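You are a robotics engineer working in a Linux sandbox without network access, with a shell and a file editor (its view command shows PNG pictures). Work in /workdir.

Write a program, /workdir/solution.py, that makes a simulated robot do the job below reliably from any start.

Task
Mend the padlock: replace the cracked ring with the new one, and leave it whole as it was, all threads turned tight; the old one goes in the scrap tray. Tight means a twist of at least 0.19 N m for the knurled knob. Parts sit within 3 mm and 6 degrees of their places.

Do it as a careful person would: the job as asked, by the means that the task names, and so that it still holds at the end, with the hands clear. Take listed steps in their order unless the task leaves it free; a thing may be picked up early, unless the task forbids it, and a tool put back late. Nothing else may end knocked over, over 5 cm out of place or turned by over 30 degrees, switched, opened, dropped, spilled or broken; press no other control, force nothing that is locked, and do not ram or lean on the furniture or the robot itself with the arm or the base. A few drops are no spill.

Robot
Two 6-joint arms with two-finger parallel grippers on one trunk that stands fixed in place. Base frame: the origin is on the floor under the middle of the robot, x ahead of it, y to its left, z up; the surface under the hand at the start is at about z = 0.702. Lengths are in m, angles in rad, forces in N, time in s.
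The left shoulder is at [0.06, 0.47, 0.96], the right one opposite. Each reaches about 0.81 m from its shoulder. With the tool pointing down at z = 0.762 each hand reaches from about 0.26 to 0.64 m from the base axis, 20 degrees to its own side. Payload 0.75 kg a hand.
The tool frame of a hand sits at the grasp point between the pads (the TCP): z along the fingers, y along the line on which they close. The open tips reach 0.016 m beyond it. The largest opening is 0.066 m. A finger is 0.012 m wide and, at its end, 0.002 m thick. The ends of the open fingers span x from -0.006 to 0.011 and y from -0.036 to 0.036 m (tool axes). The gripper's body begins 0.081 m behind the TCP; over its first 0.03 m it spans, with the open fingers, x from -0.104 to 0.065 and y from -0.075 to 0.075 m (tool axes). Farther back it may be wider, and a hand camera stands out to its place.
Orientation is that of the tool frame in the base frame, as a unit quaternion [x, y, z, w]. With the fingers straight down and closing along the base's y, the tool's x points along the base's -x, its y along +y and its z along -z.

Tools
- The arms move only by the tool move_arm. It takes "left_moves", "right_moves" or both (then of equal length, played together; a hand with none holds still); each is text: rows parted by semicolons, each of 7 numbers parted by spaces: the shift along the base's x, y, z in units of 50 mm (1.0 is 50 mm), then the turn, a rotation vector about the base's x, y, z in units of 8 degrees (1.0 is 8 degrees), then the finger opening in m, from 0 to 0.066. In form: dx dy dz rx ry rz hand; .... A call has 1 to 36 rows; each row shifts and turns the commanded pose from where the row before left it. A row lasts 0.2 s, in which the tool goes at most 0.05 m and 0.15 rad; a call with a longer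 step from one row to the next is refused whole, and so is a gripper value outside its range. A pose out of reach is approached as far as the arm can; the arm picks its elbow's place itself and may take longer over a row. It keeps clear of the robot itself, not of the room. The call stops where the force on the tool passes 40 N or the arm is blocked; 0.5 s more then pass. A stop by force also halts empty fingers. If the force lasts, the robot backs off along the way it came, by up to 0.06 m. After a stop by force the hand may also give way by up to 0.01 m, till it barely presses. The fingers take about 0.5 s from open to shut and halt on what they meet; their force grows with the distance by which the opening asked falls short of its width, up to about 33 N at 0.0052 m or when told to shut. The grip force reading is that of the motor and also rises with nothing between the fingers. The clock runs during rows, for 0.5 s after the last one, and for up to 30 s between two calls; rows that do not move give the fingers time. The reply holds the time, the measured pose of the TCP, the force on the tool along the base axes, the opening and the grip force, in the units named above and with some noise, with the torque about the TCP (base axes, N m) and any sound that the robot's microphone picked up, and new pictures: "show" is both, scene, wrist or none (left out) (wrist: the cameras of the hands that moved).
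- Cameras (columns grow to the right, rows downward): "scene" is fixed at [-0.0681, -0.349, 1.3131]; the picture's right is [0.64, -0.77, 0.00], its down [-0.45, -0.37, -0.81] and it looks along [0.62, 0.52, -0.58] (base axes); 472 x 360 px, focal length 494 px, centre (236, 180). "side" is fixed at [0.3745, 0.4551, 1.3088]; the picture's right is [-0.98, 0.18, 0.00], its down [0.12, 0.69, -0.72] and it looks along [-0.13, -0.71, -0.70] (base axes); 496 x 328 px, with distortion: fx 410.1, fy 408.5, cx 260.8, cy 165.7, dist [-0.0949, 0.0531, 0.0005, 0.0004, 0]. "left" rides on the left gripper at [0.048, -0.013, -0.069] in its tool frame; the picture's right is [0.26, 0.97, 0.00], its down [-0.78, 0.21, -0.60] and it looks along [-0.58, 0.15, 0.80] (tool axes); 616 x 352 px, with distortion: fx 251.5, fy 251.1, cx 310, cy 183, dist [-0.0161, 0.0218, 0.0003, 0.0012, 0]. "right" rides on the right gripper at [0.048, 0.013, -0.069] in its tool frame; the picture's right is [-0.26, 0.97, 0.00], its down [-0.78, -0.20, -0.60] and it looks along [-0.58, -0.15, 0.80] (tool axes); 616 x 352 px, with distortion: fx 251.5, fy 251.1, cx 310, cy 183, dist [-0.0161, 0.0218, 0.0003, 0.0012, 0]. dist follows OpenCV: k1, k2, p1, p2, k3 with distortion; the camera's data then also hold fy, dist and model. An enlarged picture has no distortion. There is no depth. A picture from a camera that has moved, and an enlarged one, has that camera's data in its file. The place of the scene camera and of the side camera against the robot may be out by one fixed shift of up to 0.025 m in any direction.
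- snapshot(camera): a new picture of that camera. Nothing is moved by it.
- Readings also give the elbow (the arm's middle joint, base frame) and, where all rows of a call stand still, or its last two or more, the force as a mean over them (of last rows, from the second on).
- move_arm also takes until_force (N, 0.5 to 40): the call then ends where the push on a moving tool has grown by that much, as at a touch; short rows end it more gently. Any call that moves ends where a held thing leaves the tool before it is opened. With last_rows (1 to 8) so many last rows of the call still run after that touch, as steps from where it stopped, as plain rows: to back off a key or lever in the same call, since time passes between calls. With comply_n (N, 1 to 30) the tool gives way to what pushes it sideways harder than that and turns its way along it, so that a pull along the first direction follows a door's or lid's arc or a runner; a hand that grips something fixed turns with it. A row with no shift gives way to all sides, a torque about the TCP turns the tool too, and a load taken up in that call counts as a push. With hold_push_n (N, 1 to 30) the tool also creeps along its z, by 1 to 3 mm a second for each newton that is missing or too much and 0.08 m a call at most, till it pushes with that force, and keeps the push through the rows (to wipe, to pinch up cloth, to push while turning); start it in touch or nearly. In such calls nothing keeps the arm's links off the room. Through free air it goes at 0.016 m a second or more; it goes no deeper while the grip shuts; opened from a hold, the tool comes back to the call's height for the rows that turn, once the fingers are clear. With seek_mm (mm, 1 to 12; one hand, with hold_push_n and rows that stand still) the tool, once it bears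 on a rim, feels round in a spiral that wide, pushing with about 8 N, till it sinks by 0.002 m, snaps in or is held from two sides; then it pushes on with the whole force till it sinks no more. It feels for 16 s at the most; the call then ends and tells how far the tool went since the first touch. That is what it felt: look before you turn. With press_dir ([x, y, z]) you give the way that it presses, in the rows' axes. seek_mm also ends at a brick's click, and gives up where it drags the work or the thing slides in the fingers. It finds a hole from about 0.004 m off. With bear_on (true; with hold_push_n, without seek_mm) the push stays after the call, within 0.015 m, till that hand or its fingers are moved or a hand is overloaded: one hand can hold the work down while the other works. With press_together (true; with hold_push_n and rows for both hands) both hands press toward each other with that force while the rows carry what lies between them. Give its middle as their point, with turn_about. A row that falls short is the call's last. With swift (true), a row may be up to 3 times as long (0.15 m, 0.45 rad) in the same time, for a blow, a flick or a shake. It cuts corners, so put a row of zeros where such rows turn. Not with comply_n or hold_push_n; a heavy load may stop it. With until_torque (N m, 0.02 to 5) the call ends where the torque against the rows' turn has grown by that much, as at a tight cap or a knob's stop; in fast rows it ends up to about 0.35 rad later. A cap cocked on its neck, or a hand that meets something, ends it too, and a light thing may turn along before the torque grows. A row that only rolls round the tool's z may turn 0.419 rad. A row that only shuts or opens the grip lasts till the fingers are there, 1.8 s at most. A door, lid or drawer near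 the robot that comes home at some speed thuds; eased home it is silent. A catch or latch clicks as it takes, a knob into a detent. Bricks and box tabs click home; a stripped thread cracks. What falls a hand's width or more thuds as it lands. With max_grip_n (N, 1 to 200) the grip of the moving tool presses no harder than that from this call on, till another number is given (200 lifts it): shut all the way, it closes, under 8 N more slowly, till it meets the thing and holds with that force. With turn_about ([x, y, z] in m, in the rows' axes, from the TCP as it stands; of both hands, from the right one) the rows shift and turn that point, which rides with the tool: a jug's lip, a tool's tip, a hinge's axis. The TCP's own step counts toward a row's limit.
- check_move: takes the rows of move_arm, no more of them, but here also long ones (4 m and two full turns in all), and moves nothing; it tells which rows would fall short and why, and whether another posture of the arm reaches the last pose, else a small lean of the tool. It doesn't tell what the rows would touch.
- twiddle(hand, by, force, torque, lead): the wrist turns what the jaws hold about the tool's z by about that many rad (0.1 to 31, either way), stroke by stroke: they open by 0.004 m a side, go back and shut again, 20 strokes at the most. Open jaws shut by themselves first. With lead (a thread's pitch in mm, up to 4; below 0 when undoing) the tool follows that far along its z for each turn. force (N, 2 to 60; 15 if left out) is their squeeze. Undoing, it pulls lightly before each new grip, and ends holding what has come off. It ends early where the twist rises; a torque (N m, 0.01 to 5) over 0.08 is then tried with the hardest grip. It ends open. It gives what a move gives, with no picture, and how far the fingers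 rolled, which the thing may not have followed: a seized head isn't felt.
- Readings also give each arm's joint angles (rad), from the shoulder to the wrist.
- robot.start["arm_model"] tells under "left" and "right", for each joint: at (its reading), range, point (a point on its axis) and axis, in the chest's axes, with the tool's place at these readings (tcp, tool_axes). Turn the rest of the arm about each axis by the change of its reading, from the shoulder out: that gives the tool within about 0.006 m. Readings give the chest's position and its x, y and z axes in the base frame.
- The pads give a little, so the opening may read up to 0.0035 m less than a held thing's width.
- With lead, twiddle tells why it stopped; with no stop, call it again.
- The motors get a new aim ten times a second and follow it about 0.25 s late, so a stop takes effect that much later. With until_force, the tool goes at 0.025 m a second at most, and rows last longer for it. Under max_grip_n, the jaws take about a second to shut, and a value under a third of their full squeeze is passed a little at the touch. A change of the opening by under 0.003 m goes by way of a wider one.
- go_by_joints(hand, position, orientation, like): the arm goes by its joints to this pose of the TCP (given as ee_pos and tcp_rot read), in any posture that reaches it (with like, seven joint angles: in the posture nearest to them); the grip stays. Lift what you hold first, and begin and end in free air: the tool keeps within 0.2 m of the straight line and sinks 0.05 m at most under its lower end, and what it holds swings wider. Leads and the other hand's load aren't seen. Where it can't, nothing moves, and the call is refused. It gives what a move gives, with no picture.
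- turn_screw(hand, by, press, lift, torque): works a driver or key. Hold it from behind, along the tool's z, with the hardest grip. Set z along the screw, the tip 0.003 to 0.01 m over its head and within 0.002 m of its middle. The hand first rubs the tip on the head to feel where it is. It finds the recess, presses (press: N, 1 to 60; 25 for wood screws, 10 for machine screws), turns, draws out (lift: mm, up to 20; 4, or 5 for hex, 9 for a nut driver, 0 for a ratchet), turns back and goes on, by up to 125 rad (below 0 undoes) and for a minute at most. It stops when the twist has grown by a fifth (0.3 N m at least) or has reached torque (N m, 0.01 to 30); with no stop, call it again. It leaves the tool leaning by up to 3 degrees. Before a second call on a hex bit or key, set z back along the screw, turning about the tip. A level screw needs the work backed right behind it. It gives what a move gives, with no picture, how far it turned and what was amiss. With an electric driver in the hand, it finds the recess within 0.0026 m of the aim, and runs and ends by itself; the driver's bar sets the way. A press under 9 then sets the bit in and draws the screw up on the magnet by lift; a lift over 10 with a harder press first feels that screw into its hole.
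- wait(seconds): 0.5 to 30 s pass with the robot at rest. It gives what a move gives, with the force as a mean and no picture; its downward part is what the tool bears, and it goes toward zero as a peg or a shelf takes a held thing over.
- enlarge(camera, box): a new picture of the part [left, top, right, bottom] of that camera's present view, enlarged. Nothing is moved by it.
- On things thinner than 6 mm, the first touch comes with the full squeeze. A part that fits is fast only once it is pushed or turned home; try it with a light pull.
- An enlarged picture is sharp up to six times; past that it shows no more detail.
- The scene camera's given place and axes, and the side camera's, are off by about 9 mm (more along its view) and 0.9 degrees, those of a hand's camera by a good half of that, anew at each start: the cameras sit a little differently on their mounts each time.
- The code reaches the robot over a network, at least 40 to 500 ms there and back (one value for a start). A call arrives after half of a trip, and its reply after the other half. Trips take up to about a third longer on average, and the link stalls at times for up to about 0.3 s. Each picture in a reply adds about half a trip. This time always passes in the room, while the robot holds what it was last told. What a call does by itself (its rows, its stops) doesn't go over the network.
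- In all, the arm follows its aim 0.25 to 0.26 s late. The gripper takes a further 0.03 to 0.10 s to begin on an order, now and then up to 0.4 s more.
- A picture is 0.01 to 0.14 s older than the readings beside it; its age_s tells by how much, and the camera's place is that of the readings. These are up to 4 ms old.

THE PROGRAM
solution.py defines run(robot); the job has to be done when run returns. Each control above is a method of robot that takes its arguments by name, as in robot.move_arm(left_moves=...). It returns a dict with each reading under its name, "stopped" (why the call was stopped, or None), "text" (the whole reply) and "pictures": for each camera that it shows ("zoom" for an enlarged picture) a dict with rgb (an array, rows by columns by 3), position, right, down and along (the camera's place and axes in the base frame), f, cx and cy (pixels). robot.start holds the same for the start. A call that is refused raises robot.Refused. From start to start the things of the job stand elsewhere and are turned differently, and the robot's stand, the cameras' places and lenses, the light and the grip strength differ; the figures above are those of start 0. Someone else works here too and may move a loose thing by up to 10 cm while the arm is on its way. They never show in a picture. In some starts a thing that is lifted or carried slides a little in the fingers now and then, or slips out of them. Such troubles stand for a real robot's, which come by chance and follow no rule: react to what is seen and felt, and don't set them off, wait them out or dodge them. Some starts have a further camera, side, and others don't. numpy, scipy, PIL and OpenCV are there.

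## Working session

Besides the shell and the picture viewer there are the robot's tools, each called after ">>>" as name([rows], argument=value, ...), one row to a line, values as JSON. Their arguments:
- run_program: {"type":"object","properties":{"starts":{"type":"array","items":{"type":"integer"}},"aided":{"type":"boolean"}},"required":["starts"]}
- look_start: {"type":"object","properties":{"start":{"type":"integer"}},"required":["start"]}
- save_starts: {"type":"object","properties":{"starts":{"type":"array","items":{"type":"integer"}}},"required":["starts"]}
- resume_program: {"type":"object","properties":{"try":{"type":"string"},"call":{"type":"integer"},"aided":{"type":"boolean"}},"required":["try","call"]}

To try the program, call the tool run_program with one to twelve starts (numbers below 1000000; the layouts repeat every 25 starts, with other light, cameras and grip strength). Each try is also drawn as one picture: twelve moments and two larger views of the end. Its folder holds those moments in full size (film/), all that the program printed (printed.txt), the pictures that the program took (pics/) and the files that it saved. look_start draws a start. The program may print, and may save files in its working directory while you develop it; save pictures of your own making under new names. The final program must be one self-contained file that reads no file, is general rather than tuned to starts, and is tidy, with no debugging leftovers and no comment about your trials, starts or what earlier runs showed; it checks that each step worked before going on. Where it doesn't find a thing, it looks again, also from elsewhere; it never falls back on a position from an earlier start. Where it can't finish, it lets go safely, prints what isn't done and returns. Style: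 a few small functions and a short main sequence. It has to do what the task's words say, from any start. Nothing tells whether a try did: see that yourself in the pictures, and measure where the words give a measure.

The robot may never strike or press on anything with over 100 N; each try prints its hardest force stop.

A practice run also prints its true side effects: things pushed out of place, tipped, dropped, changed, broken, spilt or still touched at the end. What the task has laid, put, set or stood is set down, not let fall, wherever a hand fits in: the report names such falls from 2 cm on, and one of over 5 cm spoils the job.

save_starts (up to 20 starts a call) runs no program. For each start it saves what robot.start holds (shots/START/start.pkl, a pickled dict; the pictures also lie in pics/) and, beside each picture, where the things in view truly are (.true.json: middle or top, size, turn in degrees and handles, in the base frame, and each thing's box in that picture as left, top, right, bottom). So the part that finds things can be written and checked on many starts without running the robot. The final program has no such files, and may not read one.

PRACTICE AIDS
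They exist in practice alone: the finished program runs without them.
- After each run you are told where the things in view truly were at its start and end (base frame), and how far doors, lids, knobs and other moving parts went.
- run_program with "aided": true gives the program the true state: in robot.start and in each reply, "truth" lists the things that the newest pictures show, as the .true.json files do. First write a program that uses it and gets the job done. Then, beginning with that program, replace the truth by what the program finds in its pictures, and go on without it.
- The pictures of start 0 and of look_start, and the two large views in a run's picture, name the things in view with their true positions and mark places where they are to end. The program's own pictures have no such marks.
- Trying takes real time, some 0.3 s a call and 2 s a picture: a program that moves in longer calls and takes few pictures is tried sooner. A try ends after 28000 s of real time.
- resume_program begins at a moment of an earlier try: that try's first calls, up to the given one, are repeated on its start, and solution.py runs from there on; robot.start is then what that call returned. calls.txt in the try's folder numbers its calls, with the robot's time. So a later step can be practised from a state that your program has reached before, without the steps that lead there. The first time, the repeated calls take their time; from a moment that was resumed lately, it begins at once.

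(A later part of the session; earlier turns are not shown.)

View /workdir/v/m_scene0.png

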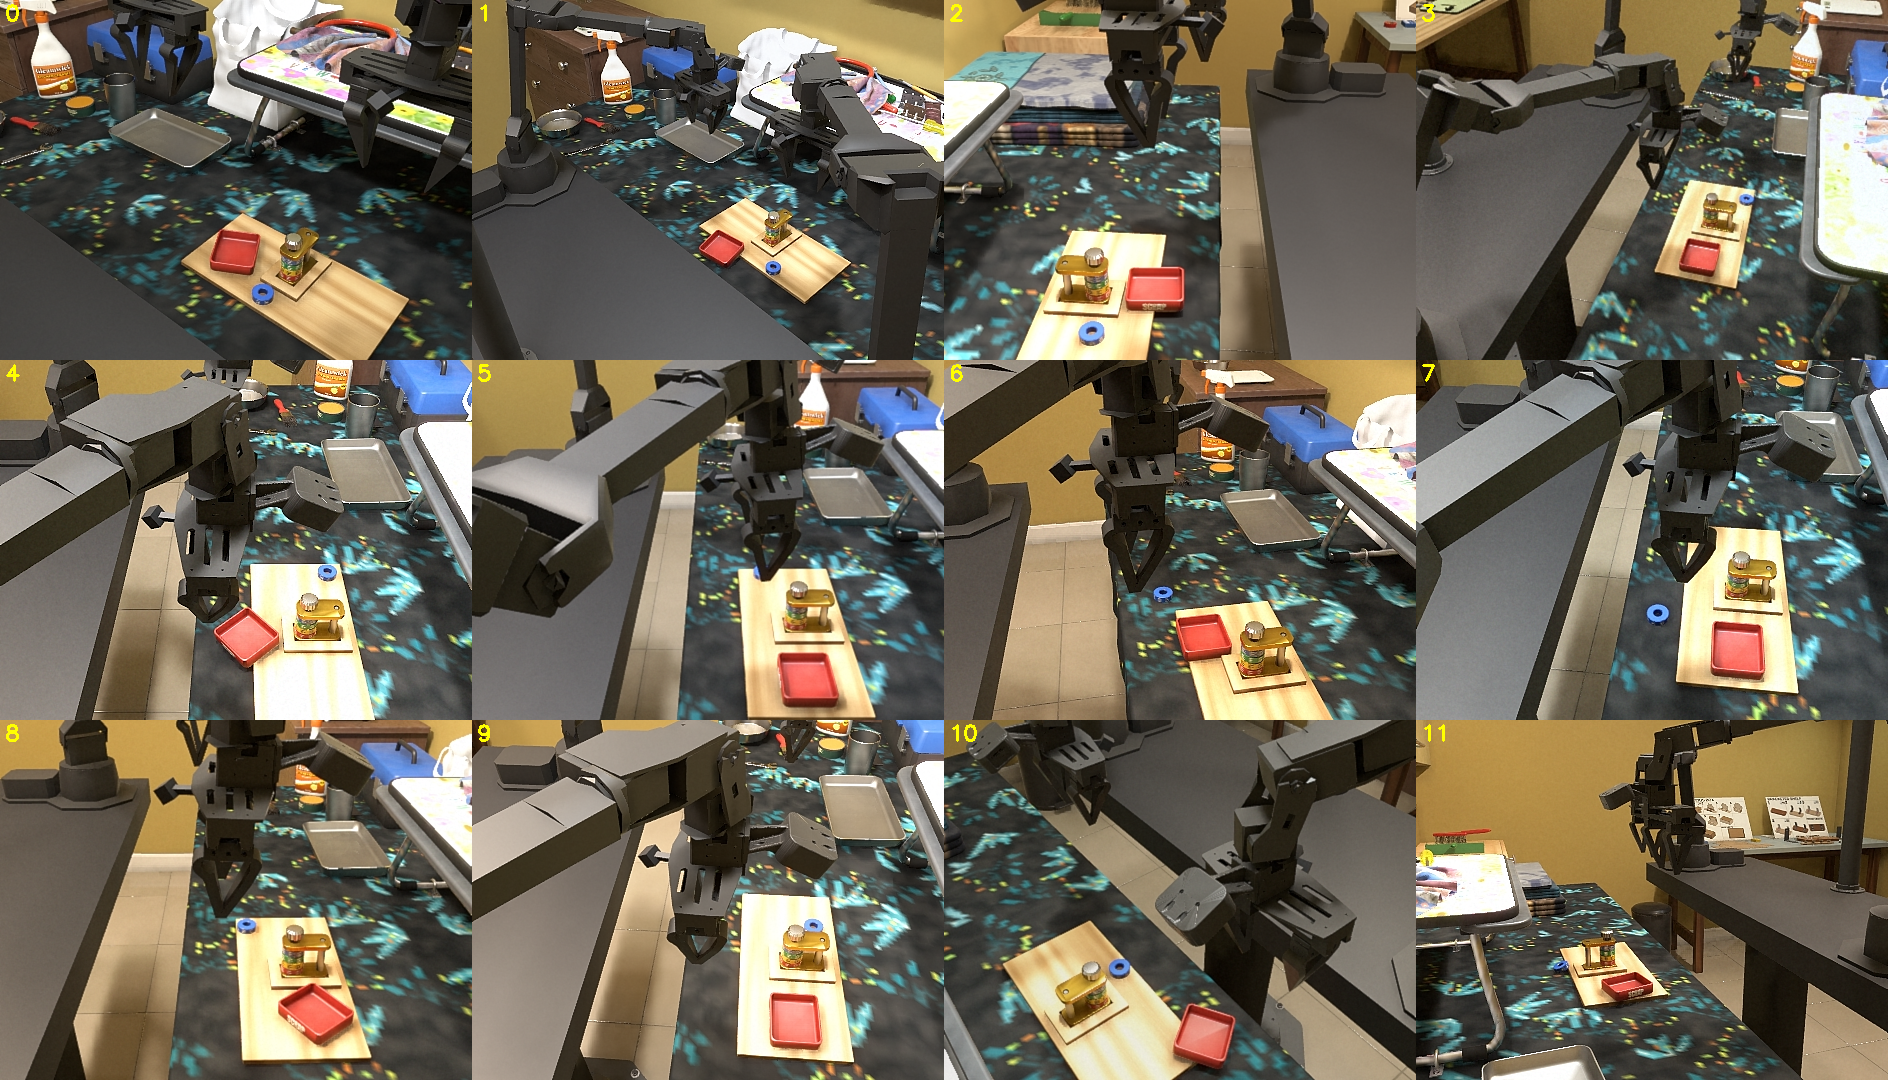

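View /workdir/v/m_left1.png

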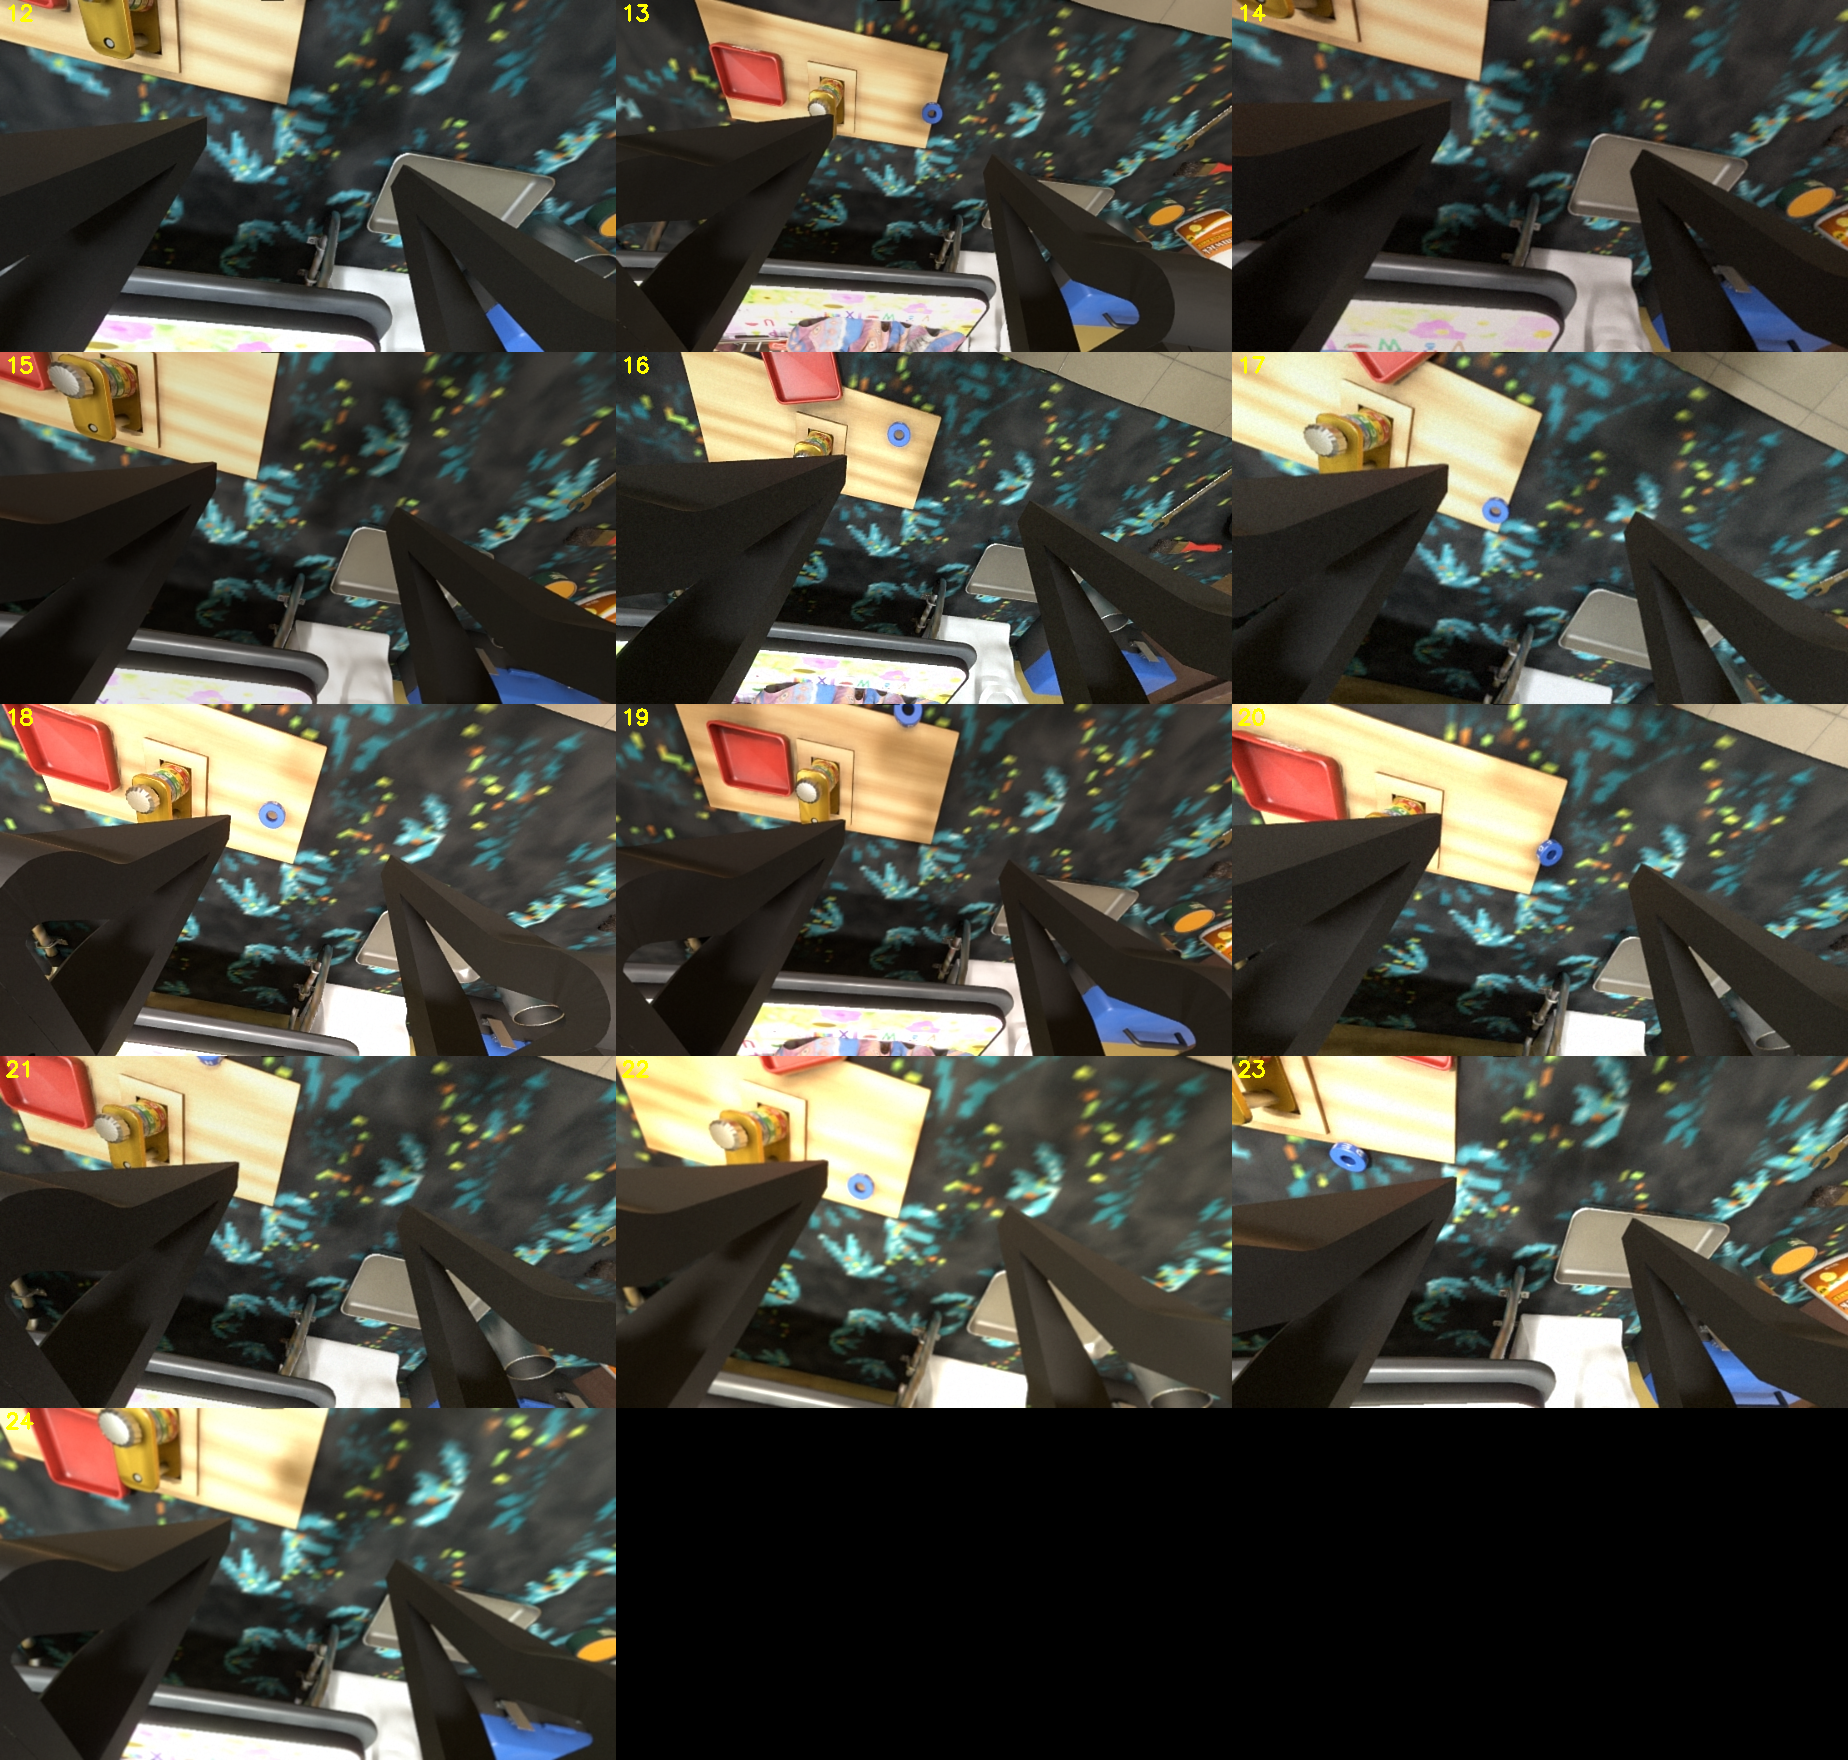

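```bash
cd /workdir; cat > solution.py <<'E'
import numpy as np, pickle
from scipy.spatial.transform import Rotation as Rot
LOG=[]
def run(robot):
    st={'r':robot.start}
    def rec(name,r):
        LOG.append((name,r)); 
        if 'left_ee_pos' in r: st['r']=r
        print('##',name); print(r['text']); return r
    cmd={h:[np.array(robot.start[h+'_ee_pos']),Rot.from_quat(robot.start[h+'_tcp_rot'])] for h in('left','right')}
    def go(h,p,R,g=0.066,**k):
        d=np.array(p)-cmd[h][0]; w=(R*cmd[h][1].inv()).as_rotvec()
        n=int(max(1,np.ceil(np.linalg.norm(d)/0.03),np.ceil(np.linalg.norm(w)/0.12)))
        row=' '.join('%.5f'%v for v in [*(d/n/0.05),*(np.degrees(w)/n/8),g])
        r=robot.move_arm(**{h+'_moves':';'.join([row]*n+['0 0 0 0 0 0 %f'%g]*2)},**k)
        cmd[h]=[np.array(p),R]
        return rec('go %s %s'%(h,p),r)
    D=Rot.from_quat([0,1,0,0])
    print(robot.start.keys()); print([a for a in dir(robot) if not a.startswith('_')])
    c=[t for t in robot.start['truth'] if t['name']=='knurled knob'][0]['centre']
    x,y=c[:2]
    go('right',[0.3,-0.35,1.0],D)
    go('left',[x,y,0.90],D,show='wrist')
    rec('z',robot.enlarge(camera='left',box=[200,0,420,130]))
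    go('left',[x,y,0.84],D,show='both')
    rec('z',robot.enlarge(camera='left',box=[200,20,420,160]))
    for yaw in (-90,-45,0):
        R=Rot.from_euler('z',yaw,degrees=True)*Rot.from_euler('y',-45,degrees=True)*D
        p=np.array([x,y,0.77])-R.apply([0,0,0.09])+[0,0,0.0]
        go('left',p+[0,0,0.05],R)
        go('left',p,R,show='both')
        rec('z',robot.enlarge(camera='left',box=[180,0,440,200]))
        go('left',p+[0,0,0.05],R)
    go('left',[x,y+0.2,0.95],D,show='both')
    rec('z',robot.enlarge(camera='scene',box=[245,220,335,310]))
    rec('z',robot.enlarge(camera='side',box=[135,165,235,235]))
    for g in (0.05,0.035,0.02,0.0):
        go('left',[x,y+0.1,0.82],D,g=g,show='wrist')
    pickle.dump(LOG,open('log.pkl','wb'))
E
```

```text
(no output)
```

>>> run_program(starts=[0], aided=true)

```text
start 0: the program ran to its end; ended at 35 s after 24 calls; force stops 0; side effects: none; picture: runs/003_start0/film.png
truly, at the start (base frame, m): letter ring middle [0.425, -0.05, 0.73], turned -90.0 degrees; letter ring middle [0.425, -0.05, 0.742], turned -90.0 degrees; letter ring middle [0.425, -0.05, 0.754], turned -90.0 degrees; new ring middle [0.365, -0.038, 0.718], turned 169.0 degrees; end plate middle [0.444, -0.05, 0.777], turned -90.0 degrees; knurled knob middle [0.425, -0.05, 0.792], turned -90.0 degrees; cracked ring middle [0.425, -0.05, 0.766], turned -90.0 degrees; scrap top [0.408, 0.053, 0.716], turned -151.0 degrees; scrap tray middle [0.408, 0.053, 0.723], turned -151.0 degrees; padlock frame middle [0.444, -0.05, 0.751], turned -90.0 degrees; mending board middle [0.425, -0.05, 0.711], turned -90.0 degrees; large screwdriver middle [0.791, -0.185, 0.955], turned 96.0 degrees
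truly, at the end (base frame, m): letter ring middle [0.425, -0.05, 0.73], turned -90.0 degrees; letter ring middle [0.425, -0.05, 0.742], turned -90.0 degrees; letter ring middle [0.425, -0.05, 0.754], turned -90.0 degrees; new ring middle [0.365, -0.038, 0.718], turned 169.0 degrees; end plate middle [0.444, -0.05, 0.777], turned -90.0 degrees; knurled knob middle [0.425, -0.05, 0.792], turned -90.0 degrees; cracked ring middle [0.425, -0.05, 0.766], turned -90.0 degrees; scrap top [0.408, 0.053, 0.716], turned -151.0 degrees; scrap tray middle [0.408, 0.053, 0.723], turned -151.0 degrees; padlock frame middle [0.444, -0.05, 0.751], turned -90.0 degrees; mending board middle [0.425, -0.05, 0.711], turned -90.0 degrees; steel tray middle [0.61, 0.425, 0.716], turned -88.0 degrees; striped rag middle [0.82, 0.07, 0.956], its own corners [[0.787, 0.252, 0.942], [0.748, -0.056, 0.942], [0.916, -0.043, 0.942], [0.934, 0.144, 0.942]], 60% lying open
.0, 0.003, -0.002]
left_force: [-0.9, 2.2, -0.8]
left_mean force: [-1.5, 1.64, 0.19]
left_wrist_torque: [0.04, 0.04, 0.0]
left_opening: 0.0352
left_grip_force: 0.0
left_joint angles: [0.831, 0.585, 0.0, 1.365, 0.0, 1.197, 0.829]
left_elbow: [0.205, 0.3111, 1.1771]
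right_ee_pos: [0.2987, -0.3519, 1.003]
right_tcp_rot: [0.001, 1.0, 0.003, 0.0]
right_force: [0.1, 0.4, -1.0]
right_mean force: [0.66, 0.48, 0.12]
right_wrist_torque: [0.01, -0.02, -0.02]
right_opening: 0.0659
right_grip_force: 0.0
right_joint angles: [0.456, -0.288, 0.0, 2.065, 0.005, 1.361, 0.454]
right_elbow: [0.0351, -0.482, 1.2649]
left joints allow a turn about the tool's z of: [3.84, -2.094]
chest position: [-0.0001, -0.0, 0.96]
chest axes: [[1.0, 0.0, 0.0], [0.0, 1.0, 0.0], [0.0, 0.0, 1.0]]
## go left [0.425, 0.05, 0.82]
time: 33.8
left_ee_pos: [0.3929, 0.1064, 0.8666]
left_tcp_rot: [0.0, 1.0, 0.003, -0.001]
left_force: [-0.8, 1.1, 0.5]
left_mean force: [-1.68, 1.59, 0.19]
left_wrist_torque: [0.01, -0.01, -0.01]
left_opening: 0.02
left_grip_force: 0.1
left_joint angles: [0.831, 0.585, 0.0, 1.365, 0.0, 1.197, 0.829]
left_elbow: [0.205, 0.3111, 1.1771]
right_ee_pos: [0.2987, -0.352, 1.003]
right_tcp_rot: [0.001, 1.0, 0.003, 0.0]
right_force: [0.0, 1.4, 0.4]
right_mean force: [0.43, 0.29, -0.25]
right_wrist_torque: [0.0, -0.03, -0.05]
right_opening: 0.0659
right_grip_force: 0.1
right_joint angles: [0.456, -0.288, 0.0, 2.066, 0.005, 1.361, 0.454]
right_elbow: [0.0351, -0.482, 1.2649]
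left joints allow a turn about the tool's z of: [3.84, -2.094]
chest position: [-0.0001, -0.0, 0.96]
chest axes: [[1.0, 0.0, 0.0], [0.0, 1.0, 0.0], [0.0, 0.0, 1.0]]
## go left [0.425, 0.05, 0.82]
time: 35.3
left_ee_pos: [0.3928, 0.106, 0.8669]
left_tcp_rot: [0.0, 1.0, 0.002, -0.001]
left_force: [-1.1, 1.6, 0.6]
left_mean force: [-1.53, 1.62, 0.2]
left_wrist_torque: [0.01, 0.01, 0.01]
left_opening: 0.0
left_grip_force: 25.7
left_joint angles: [0.831, 0.585, 0.0, 1.365, 0.0, 1.197, 0.829]
left_elbow: [0.205, 0.3111, 1.1771]
right_ee_pos: [0.2986, -0.352, 1.0031]
right_tcp_rot: [0.001, 1.0, 0.003, 0.0]
right_force: [0.5, 0.1, 0.6]
right_mean force: [0.04, 0.39, 0.1]
right_wrist_torque: [-0.04, 0.01, -0.01]
right_opening: 0.0659
right_grip_force: 0.0
right_joint angles: [0.456, -0.288, 0.0, 2.066, 0.005, 1.361, 0.454]
right_elbow: [0.0351, -0.482, 1.2649]
left joints allow a turn about the tool's z of: [3.84, -2.094]
chest position: [-0.0001, -0.0, 0.96]
chest axes: [[1.0, 0.0, 0.0], [0.0, 1.0, 0.0], [0.0, 0.0, 1.0]]
```

```bash
cd /workdir; ls runs runs/003_start0 runs/003_start0/pics; cat runs/003_start0/calls.txt | cut -c1-200; grep -v "^right\|^chest\|elbow\|wrist_torque\|left_force\|opening\|grip_force" runs/003_start0/printed.txt | cut -c1-400 | head -150
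```

```text
runs:
003_start0

runs/003_start0:
calls.txt
film
film.png
log.pkl
pics
printed.txt
solution.py

runs/003_start0/pics:
000_left.json
000_left.png
000_right.json
000_right.png
000_scene.json
000_scene.png
000_side.json
000_side.png
002_left.json
002_left.png
003_zoom.json
003_zoom.png
004_left.json
004_left.png
004_scene.json
004_scene.png
005_zoom.json
005_zoom.png
007_left.json
007_left.png
007_scene.json
007_scene.png
008_zoom.json
008_zoom.png
011_left.json
011_left.png
011_scene.json
011_scene.png
012_zoom.json
012_zoom.png
015_left.json
015_left.png
015_scene.json
015_scene.png
016_zoom.json
016_zoom.png
018_left.json
018_left.png
018_scene.json
018_scene.png
019_zoom.json
019_zoom.png
020_zoom.json
020_zoom.png
021_left.json
021_left.png
022_left.json
022_left.png
023_left.json
023_left.png
025_left.json
025_left.png
1 2.2 s move_arm
2 4.4 s move_arm
3 4.6 s enlarge
4 6.3 s move_arm
5 6.6 s enlarge
6 10.7 s move_arm
7 12.2 s move_arm
8 12.5 s enlarge
9 14.0 s move_arm
10 16.5 s move_arm
11 18.0 s move_arm
12 18.3 s enlarge
13 19.8 s move_arm
14 22.2 s move_arm
15 23.7 s move_arm
16 24.0 s enlarge
17 25.5 s move_arm
18 28.2 s move_arm
19 28.4 s enlarge
20 28.7 s enlarge
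21 31.0 s move_arm
22 32.5 s move_arm
23 33.8 s move_arm
24 35.3 s move_arm
['Refused', 'start']
## go right [0.3, -0.35, 1.0]
time: 2.2
left_ee_pos: [0.3328, 0.121, 1.0514]
left_tcp_rot: [0.002, 1.0, 0.008, -0.006]
left_mean force: [1.08, -1.19, 0.86]
left_joint angles: [0.908, 0.309, 0.0, 1.185, 0.0, 1.669, 0.904]
## go left [0.425, -0.05, 0.9]
time: 4.4
left_ee_pos: [0.3989, 0.0045, 0.9443]
left_tcp_rot: [0.001, 1.0, 0.004, -0.002]
left_joint angles: [0.942, 1.054, 0.0, 0.22, 0.0, 1.876, 0.939]
left hand out of reach, approached as far as the arm can: row 7 (row 7: the arm is stretched; short by 0.018 m and 0.0 rad)
left joints allow a turn about the tool's z of: [4.014, -2.094]
## z
2.70 times; it has an f, cx and cy of its own
## go left [0.425, -0.05, 0.84]
time: 6.3
left_ee_pos: [0.3963, 0.0057, 0.8696]
left_tcp_rot: [0.0, 1.0, 0.012, -0.008]
left_mean force: [3.68, -5.29, -0.8]
left_joint angles: [0.944, 0.958, 0.0, 0.661, 0.0, 1.552, 0.942]
left joints allow a turn about the tool's z of: [4.014, -2.094]
## z
2.51 times; it has an f, cx and cy of its own
## go left [0.425      0.01363961 0.88363961]
time: 10.7
left_ee_pos: [0.3947, 0.0647, 0.9215]
left_tcp_rot: [0.653, 0.654, -0.282, 0.257]
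left_mean force: [2.01, -1.84, -0.22]
left_joint angles: [0.66, 0.401, 0.0, 1.693, 0.949, 0.785, -1.518]
left joints allow a turn about the tool's z of: [1.396, -4.538]
## go left [0.425      0.01363961 0.83363961]
time: 12.2
left_ee_pos: [0.3956, 0.0652, 0.8817]
left_tcp_rot: [0.655, 0.651, -0.279, 0.262]
left_mean force: [0.03, -0.64, 1.02]
left_joint angles: [0.66, 0.469, 0.0, 1.737, 1.056, 0.719, -1.676]
left joints allow a turn about the tool's z of: [1.396, -4.712]
## z
1.76 times; it has an f, cx and cy of its own
## go left [0.425      0.01363961 0.88363961]
time: 14.0
left_ee_pos: [0.3913, 0.068, 0.914]
left_tcp_rot: [0.655, 0.656, -0.28, 0.248]
left_mean force: [0.11, -0.55, -1.5]
left_joint angles: [0.66, 0.405, 0.0, 1.707, 0.942, 0.787, -1.522]
left joints allow a turn about the tool's z of: [1.396, -4.538]
## go left [ 0.38       -0.005       0.88363961]
time: 16.5
left_ee_pos: [0.3529, 0.0498, 0.9203]
left_tcp_rot: [0.357, 0.856, -0.146, 0.344]
left_mean force: [1.69, -1.77, -1.51]
left_joint angles: [1.023, 0.246, 0.0, 1.937, -0.658, 0.258, 0.813]
left joints allow a turn about the tool's z of: [3.84, -2.269]
## go left [ 0.38       -0.005       0.83363961]
time: 18.0
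left_ee_pos: [0.3527, 0.0504, 0.8819]
left_tcp_rot: [0.354, 0.852, -0.152, 0.354]
left_mean force: [0.23, 0.09, 0.34]
left_joint angles: [1.023, 0.323, 0.0, 1.993, -1.276, 0.166, 1.442]
left joints allow a turn about the tool's z of: [4.538, -1.571]
## z
1.76 times; it has an f, cx and cy of its own
## go left [ 0.38       -0.005       0.88363961]
time: 19.8
left_ee_pos: [0.3501, 0.0531, 0.9142]
left_tcp_rot: [0.356, 0.858, -0.144, 0.341]
left_mean force: [-0.07, 0.1, -1.54]
left_joint angles: [1.025, 0.248, 0.0, 1.953, -0.681, 0.251, 0.84]
left joints allow a turn about the tool's z of: [3.84, -2.269]
## go left [ 0.36136039 -0.05        0.88363961]
time: 22.2
left_ee_pos: [0.3342, 0.0048, 0.927]
left_tcp_rot: [0.008, 0.923, 0.003, 0.385]
left_mean force: [-1.01, 2.85, 0.25]
left_joint angles: [1.295, 0.55, 0.0, 1.422, -0.874, 1.101, 1.667]
left joints allow a turn about the tool's z of: [4.712, -1.396]
## go left [ 0.36136039 -0.05        0.83363961]
time: 23.7
left_ee_pos: [0.3344, 0.0033, 0.8811]
left_tcp_rot: [0.003, 0.923, -0.001, 0.385]
left_mean force: [0.07, -0.54, 0.68]
left_joint angles: [1.293, 0.621, 0.0, 1.464, -0.925, 1.025, 1.78]
left joints allow a turn about the tool's z of: [4.712, -1.222]
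## z
1.76 times; it has an f, cx and cy of its own
## go left [ 0.36136039 -0.05        0.88363961]
time: 25.5
left_ee_pos: [0.3334, 0.0061, 0.9127]
left_tcp_rot: [0.008, 0.924, 0.013, 0.382]
left_mean force: [0.13, -0.24, -1.08]
left_joint angles: [1.295, 0.574, 0.0, 1.426, -0.876, 1.098, 1.679]
left joints allow a turn about the tool's z of: [4.712, -1.396]
## go left [0.425, 0.15000000000000002, 0.95]
time: 28.2
left_ee_pos: [0.396, 0.2009, 0.9923]
left_tcp_rot: [-0.003, 1.0, 0.0, -0.004]
left_mean force: [-1.04, 0.97, -1.22]
left_joint angles: [0.674, 0.26, 0.0, 1.454, 0.003, 1.435, 0.677]
left joints allow a turn about the tool's z of: [3.665, -2.269]
## z
4.00 times; it has an f, cx and cy of its own
## z
4.56 times; it has an f, cx and cy of its own
## go left [0.425, 0.05, 0.82]
time: 31.0
left_ee_pos: [0.3927, 0.1068, 0.8667]
left_tcp_rot: [0.0, 1.0, 0.003, -0.002]
left_mean force: [-1.87, 2.56, -0.28]
left_joint angles: [0.831, 0.583, 0.0, 1.367, 0.0, 1.197, 0.829]
left joints allow a turn about the tool's z of: [3.84, -2.094]
## go left [0.425, 0.05, 0.82]
time: 32.5
left_ee_pos: [0.3928, 0.1065, 0.8666]
left_tcp_rot: [0.0, 1.0, 0.003, -0.002]
left_mean force: [-1.5, 1.64, 0.19]
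left_joint angles: [0.831, 0.585, 0.0, 1.365, 0.0, 1.197, 0.829]
left joints allow a turn about the tool's z of: [3.84, -2.094]
## go left [0.425, 0.05, 0.82]
time: 33.8
left_ee_pos: [0.3929, 0.1064, 0.8666]
left_tcp_rot: [0.0, 1.0, 0.003, -0.001]
left_mean force: [-1.68, 1.59, 0.19]
left_joint angles: [0.831, 0.585, 0.0, 1.365, 0.0, 1.197, 0.829]
left joints allow a turn about the tool's z of: [3.84, -2.094]
## go left [0.425, 0.05, 0.82]
time: 35.3
left_ee_pos: [0.3928, 0.106, 0.8669]
left_tcp_rot: [0.0, 1.0, 0.002, -0.001]
left_mean force: [-1.53, 1.62, 0.2]
left_joint angles: [0.831, 0.585, 0.0, 1.365, 0.0, 1.197, 0.829]
left joints allow a turn about the tool's z of: [3.84, -2.094]
```

View /workdir/runs/003_start0/film.png

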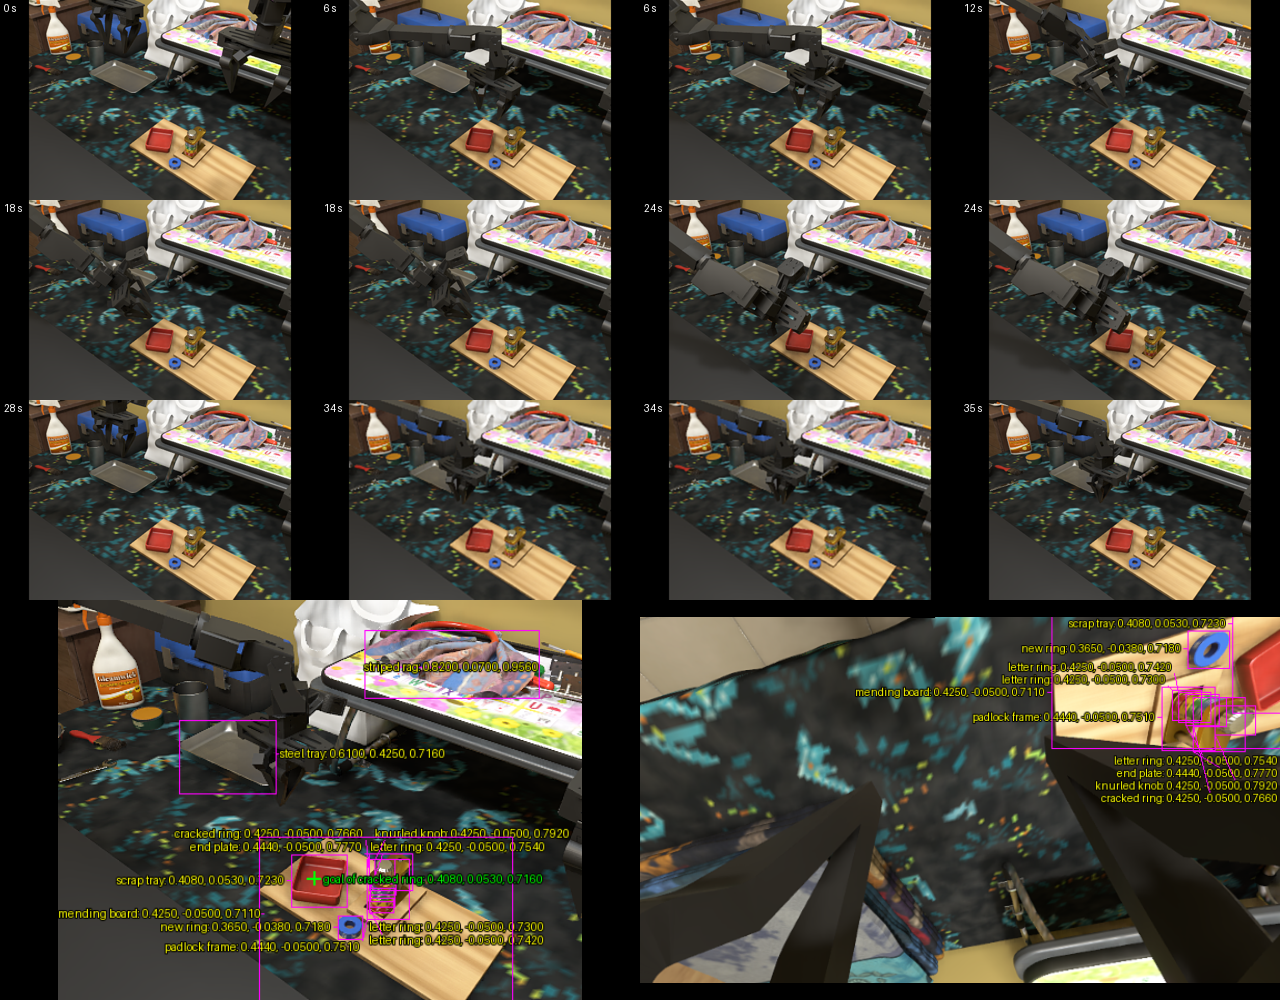

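```bash
cd /workdir; cat > tile.py <<'E'
import cv2,sys,numpy as np,os
out=sys.argv[1]; n=int(sys.argv[2]); fs=sys.argv[3:]
ims=[cv2.imread(f) for f in fs]
sc=float(os.environ.get('SC',1))
ims=[cv2.resize(i,None,fx=sc,fy=sc,interpolation=cv2.INTER_AREA if sc<1 else cv2.INTER_CUBIC) for i in ims]
H=max(i.shape[0] for i in ims);W=max(i.shape[1] for i in ims)
T=[]
for f,i in zip(fs,ims):
    c=np.zeros((H,W,3),np.uint8);c[:i.shape[0],:i.shape[1]]=i
    lab=os.path.basename(f)[:-4]
    if os.environ.get('FULL'): lab=f.split('/')[1]+' '+lab
    cv2.putText(c,lab,(5,15),0,0.5,(0,255,255),1);T.append(c)
while len(T)%n:T.append(T[0]*0)
cv2.imwrite(out,np.vstack([np.hstack(T[i:i+n]) for i in range(0,len(T),n)]))
E
P=runs/003_start0/pics; python3 tile.py v/a.png 3 $P/*zoom.png; python3 tile.py v/b.png 3 $P/0*left.png; cat $P/008_zoom.json; python3 -c "
import cv2,glob
for f in sorted(glob.glob('$P/*zoom.png')): print(f,cv2.imread(f).shape)"
```

```text
{"position": [0.3849, 0.1476, 0.8977], "right": [0.9657, 0.165, -0.2009], "down": [0.2229, -0.1284, 0.9663], "along": [0.1336, -0.9779, -0.1607], "f": 441.7, "cx": 308.4, "cy": 322.9, "age_s": 0.032}runs/003_start0/pics/003_zoom.png (353, 616, 3)
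runs/003_start0/pics/005_zoom.png (353, 616, 3)
runs/003_start0/pics/008_zoom.png (353, 616, 3)
runs/003_start0/pics/012_zoom.png (353, 616, 3)
runs/003_start0/pics/016_zoom.png (353, 616, 3)
runs/003_start0/pics/019_zoom.png (360, 472, 3)
runs/003_start0/pics/020_zoom.png (324, 496, 3)
```

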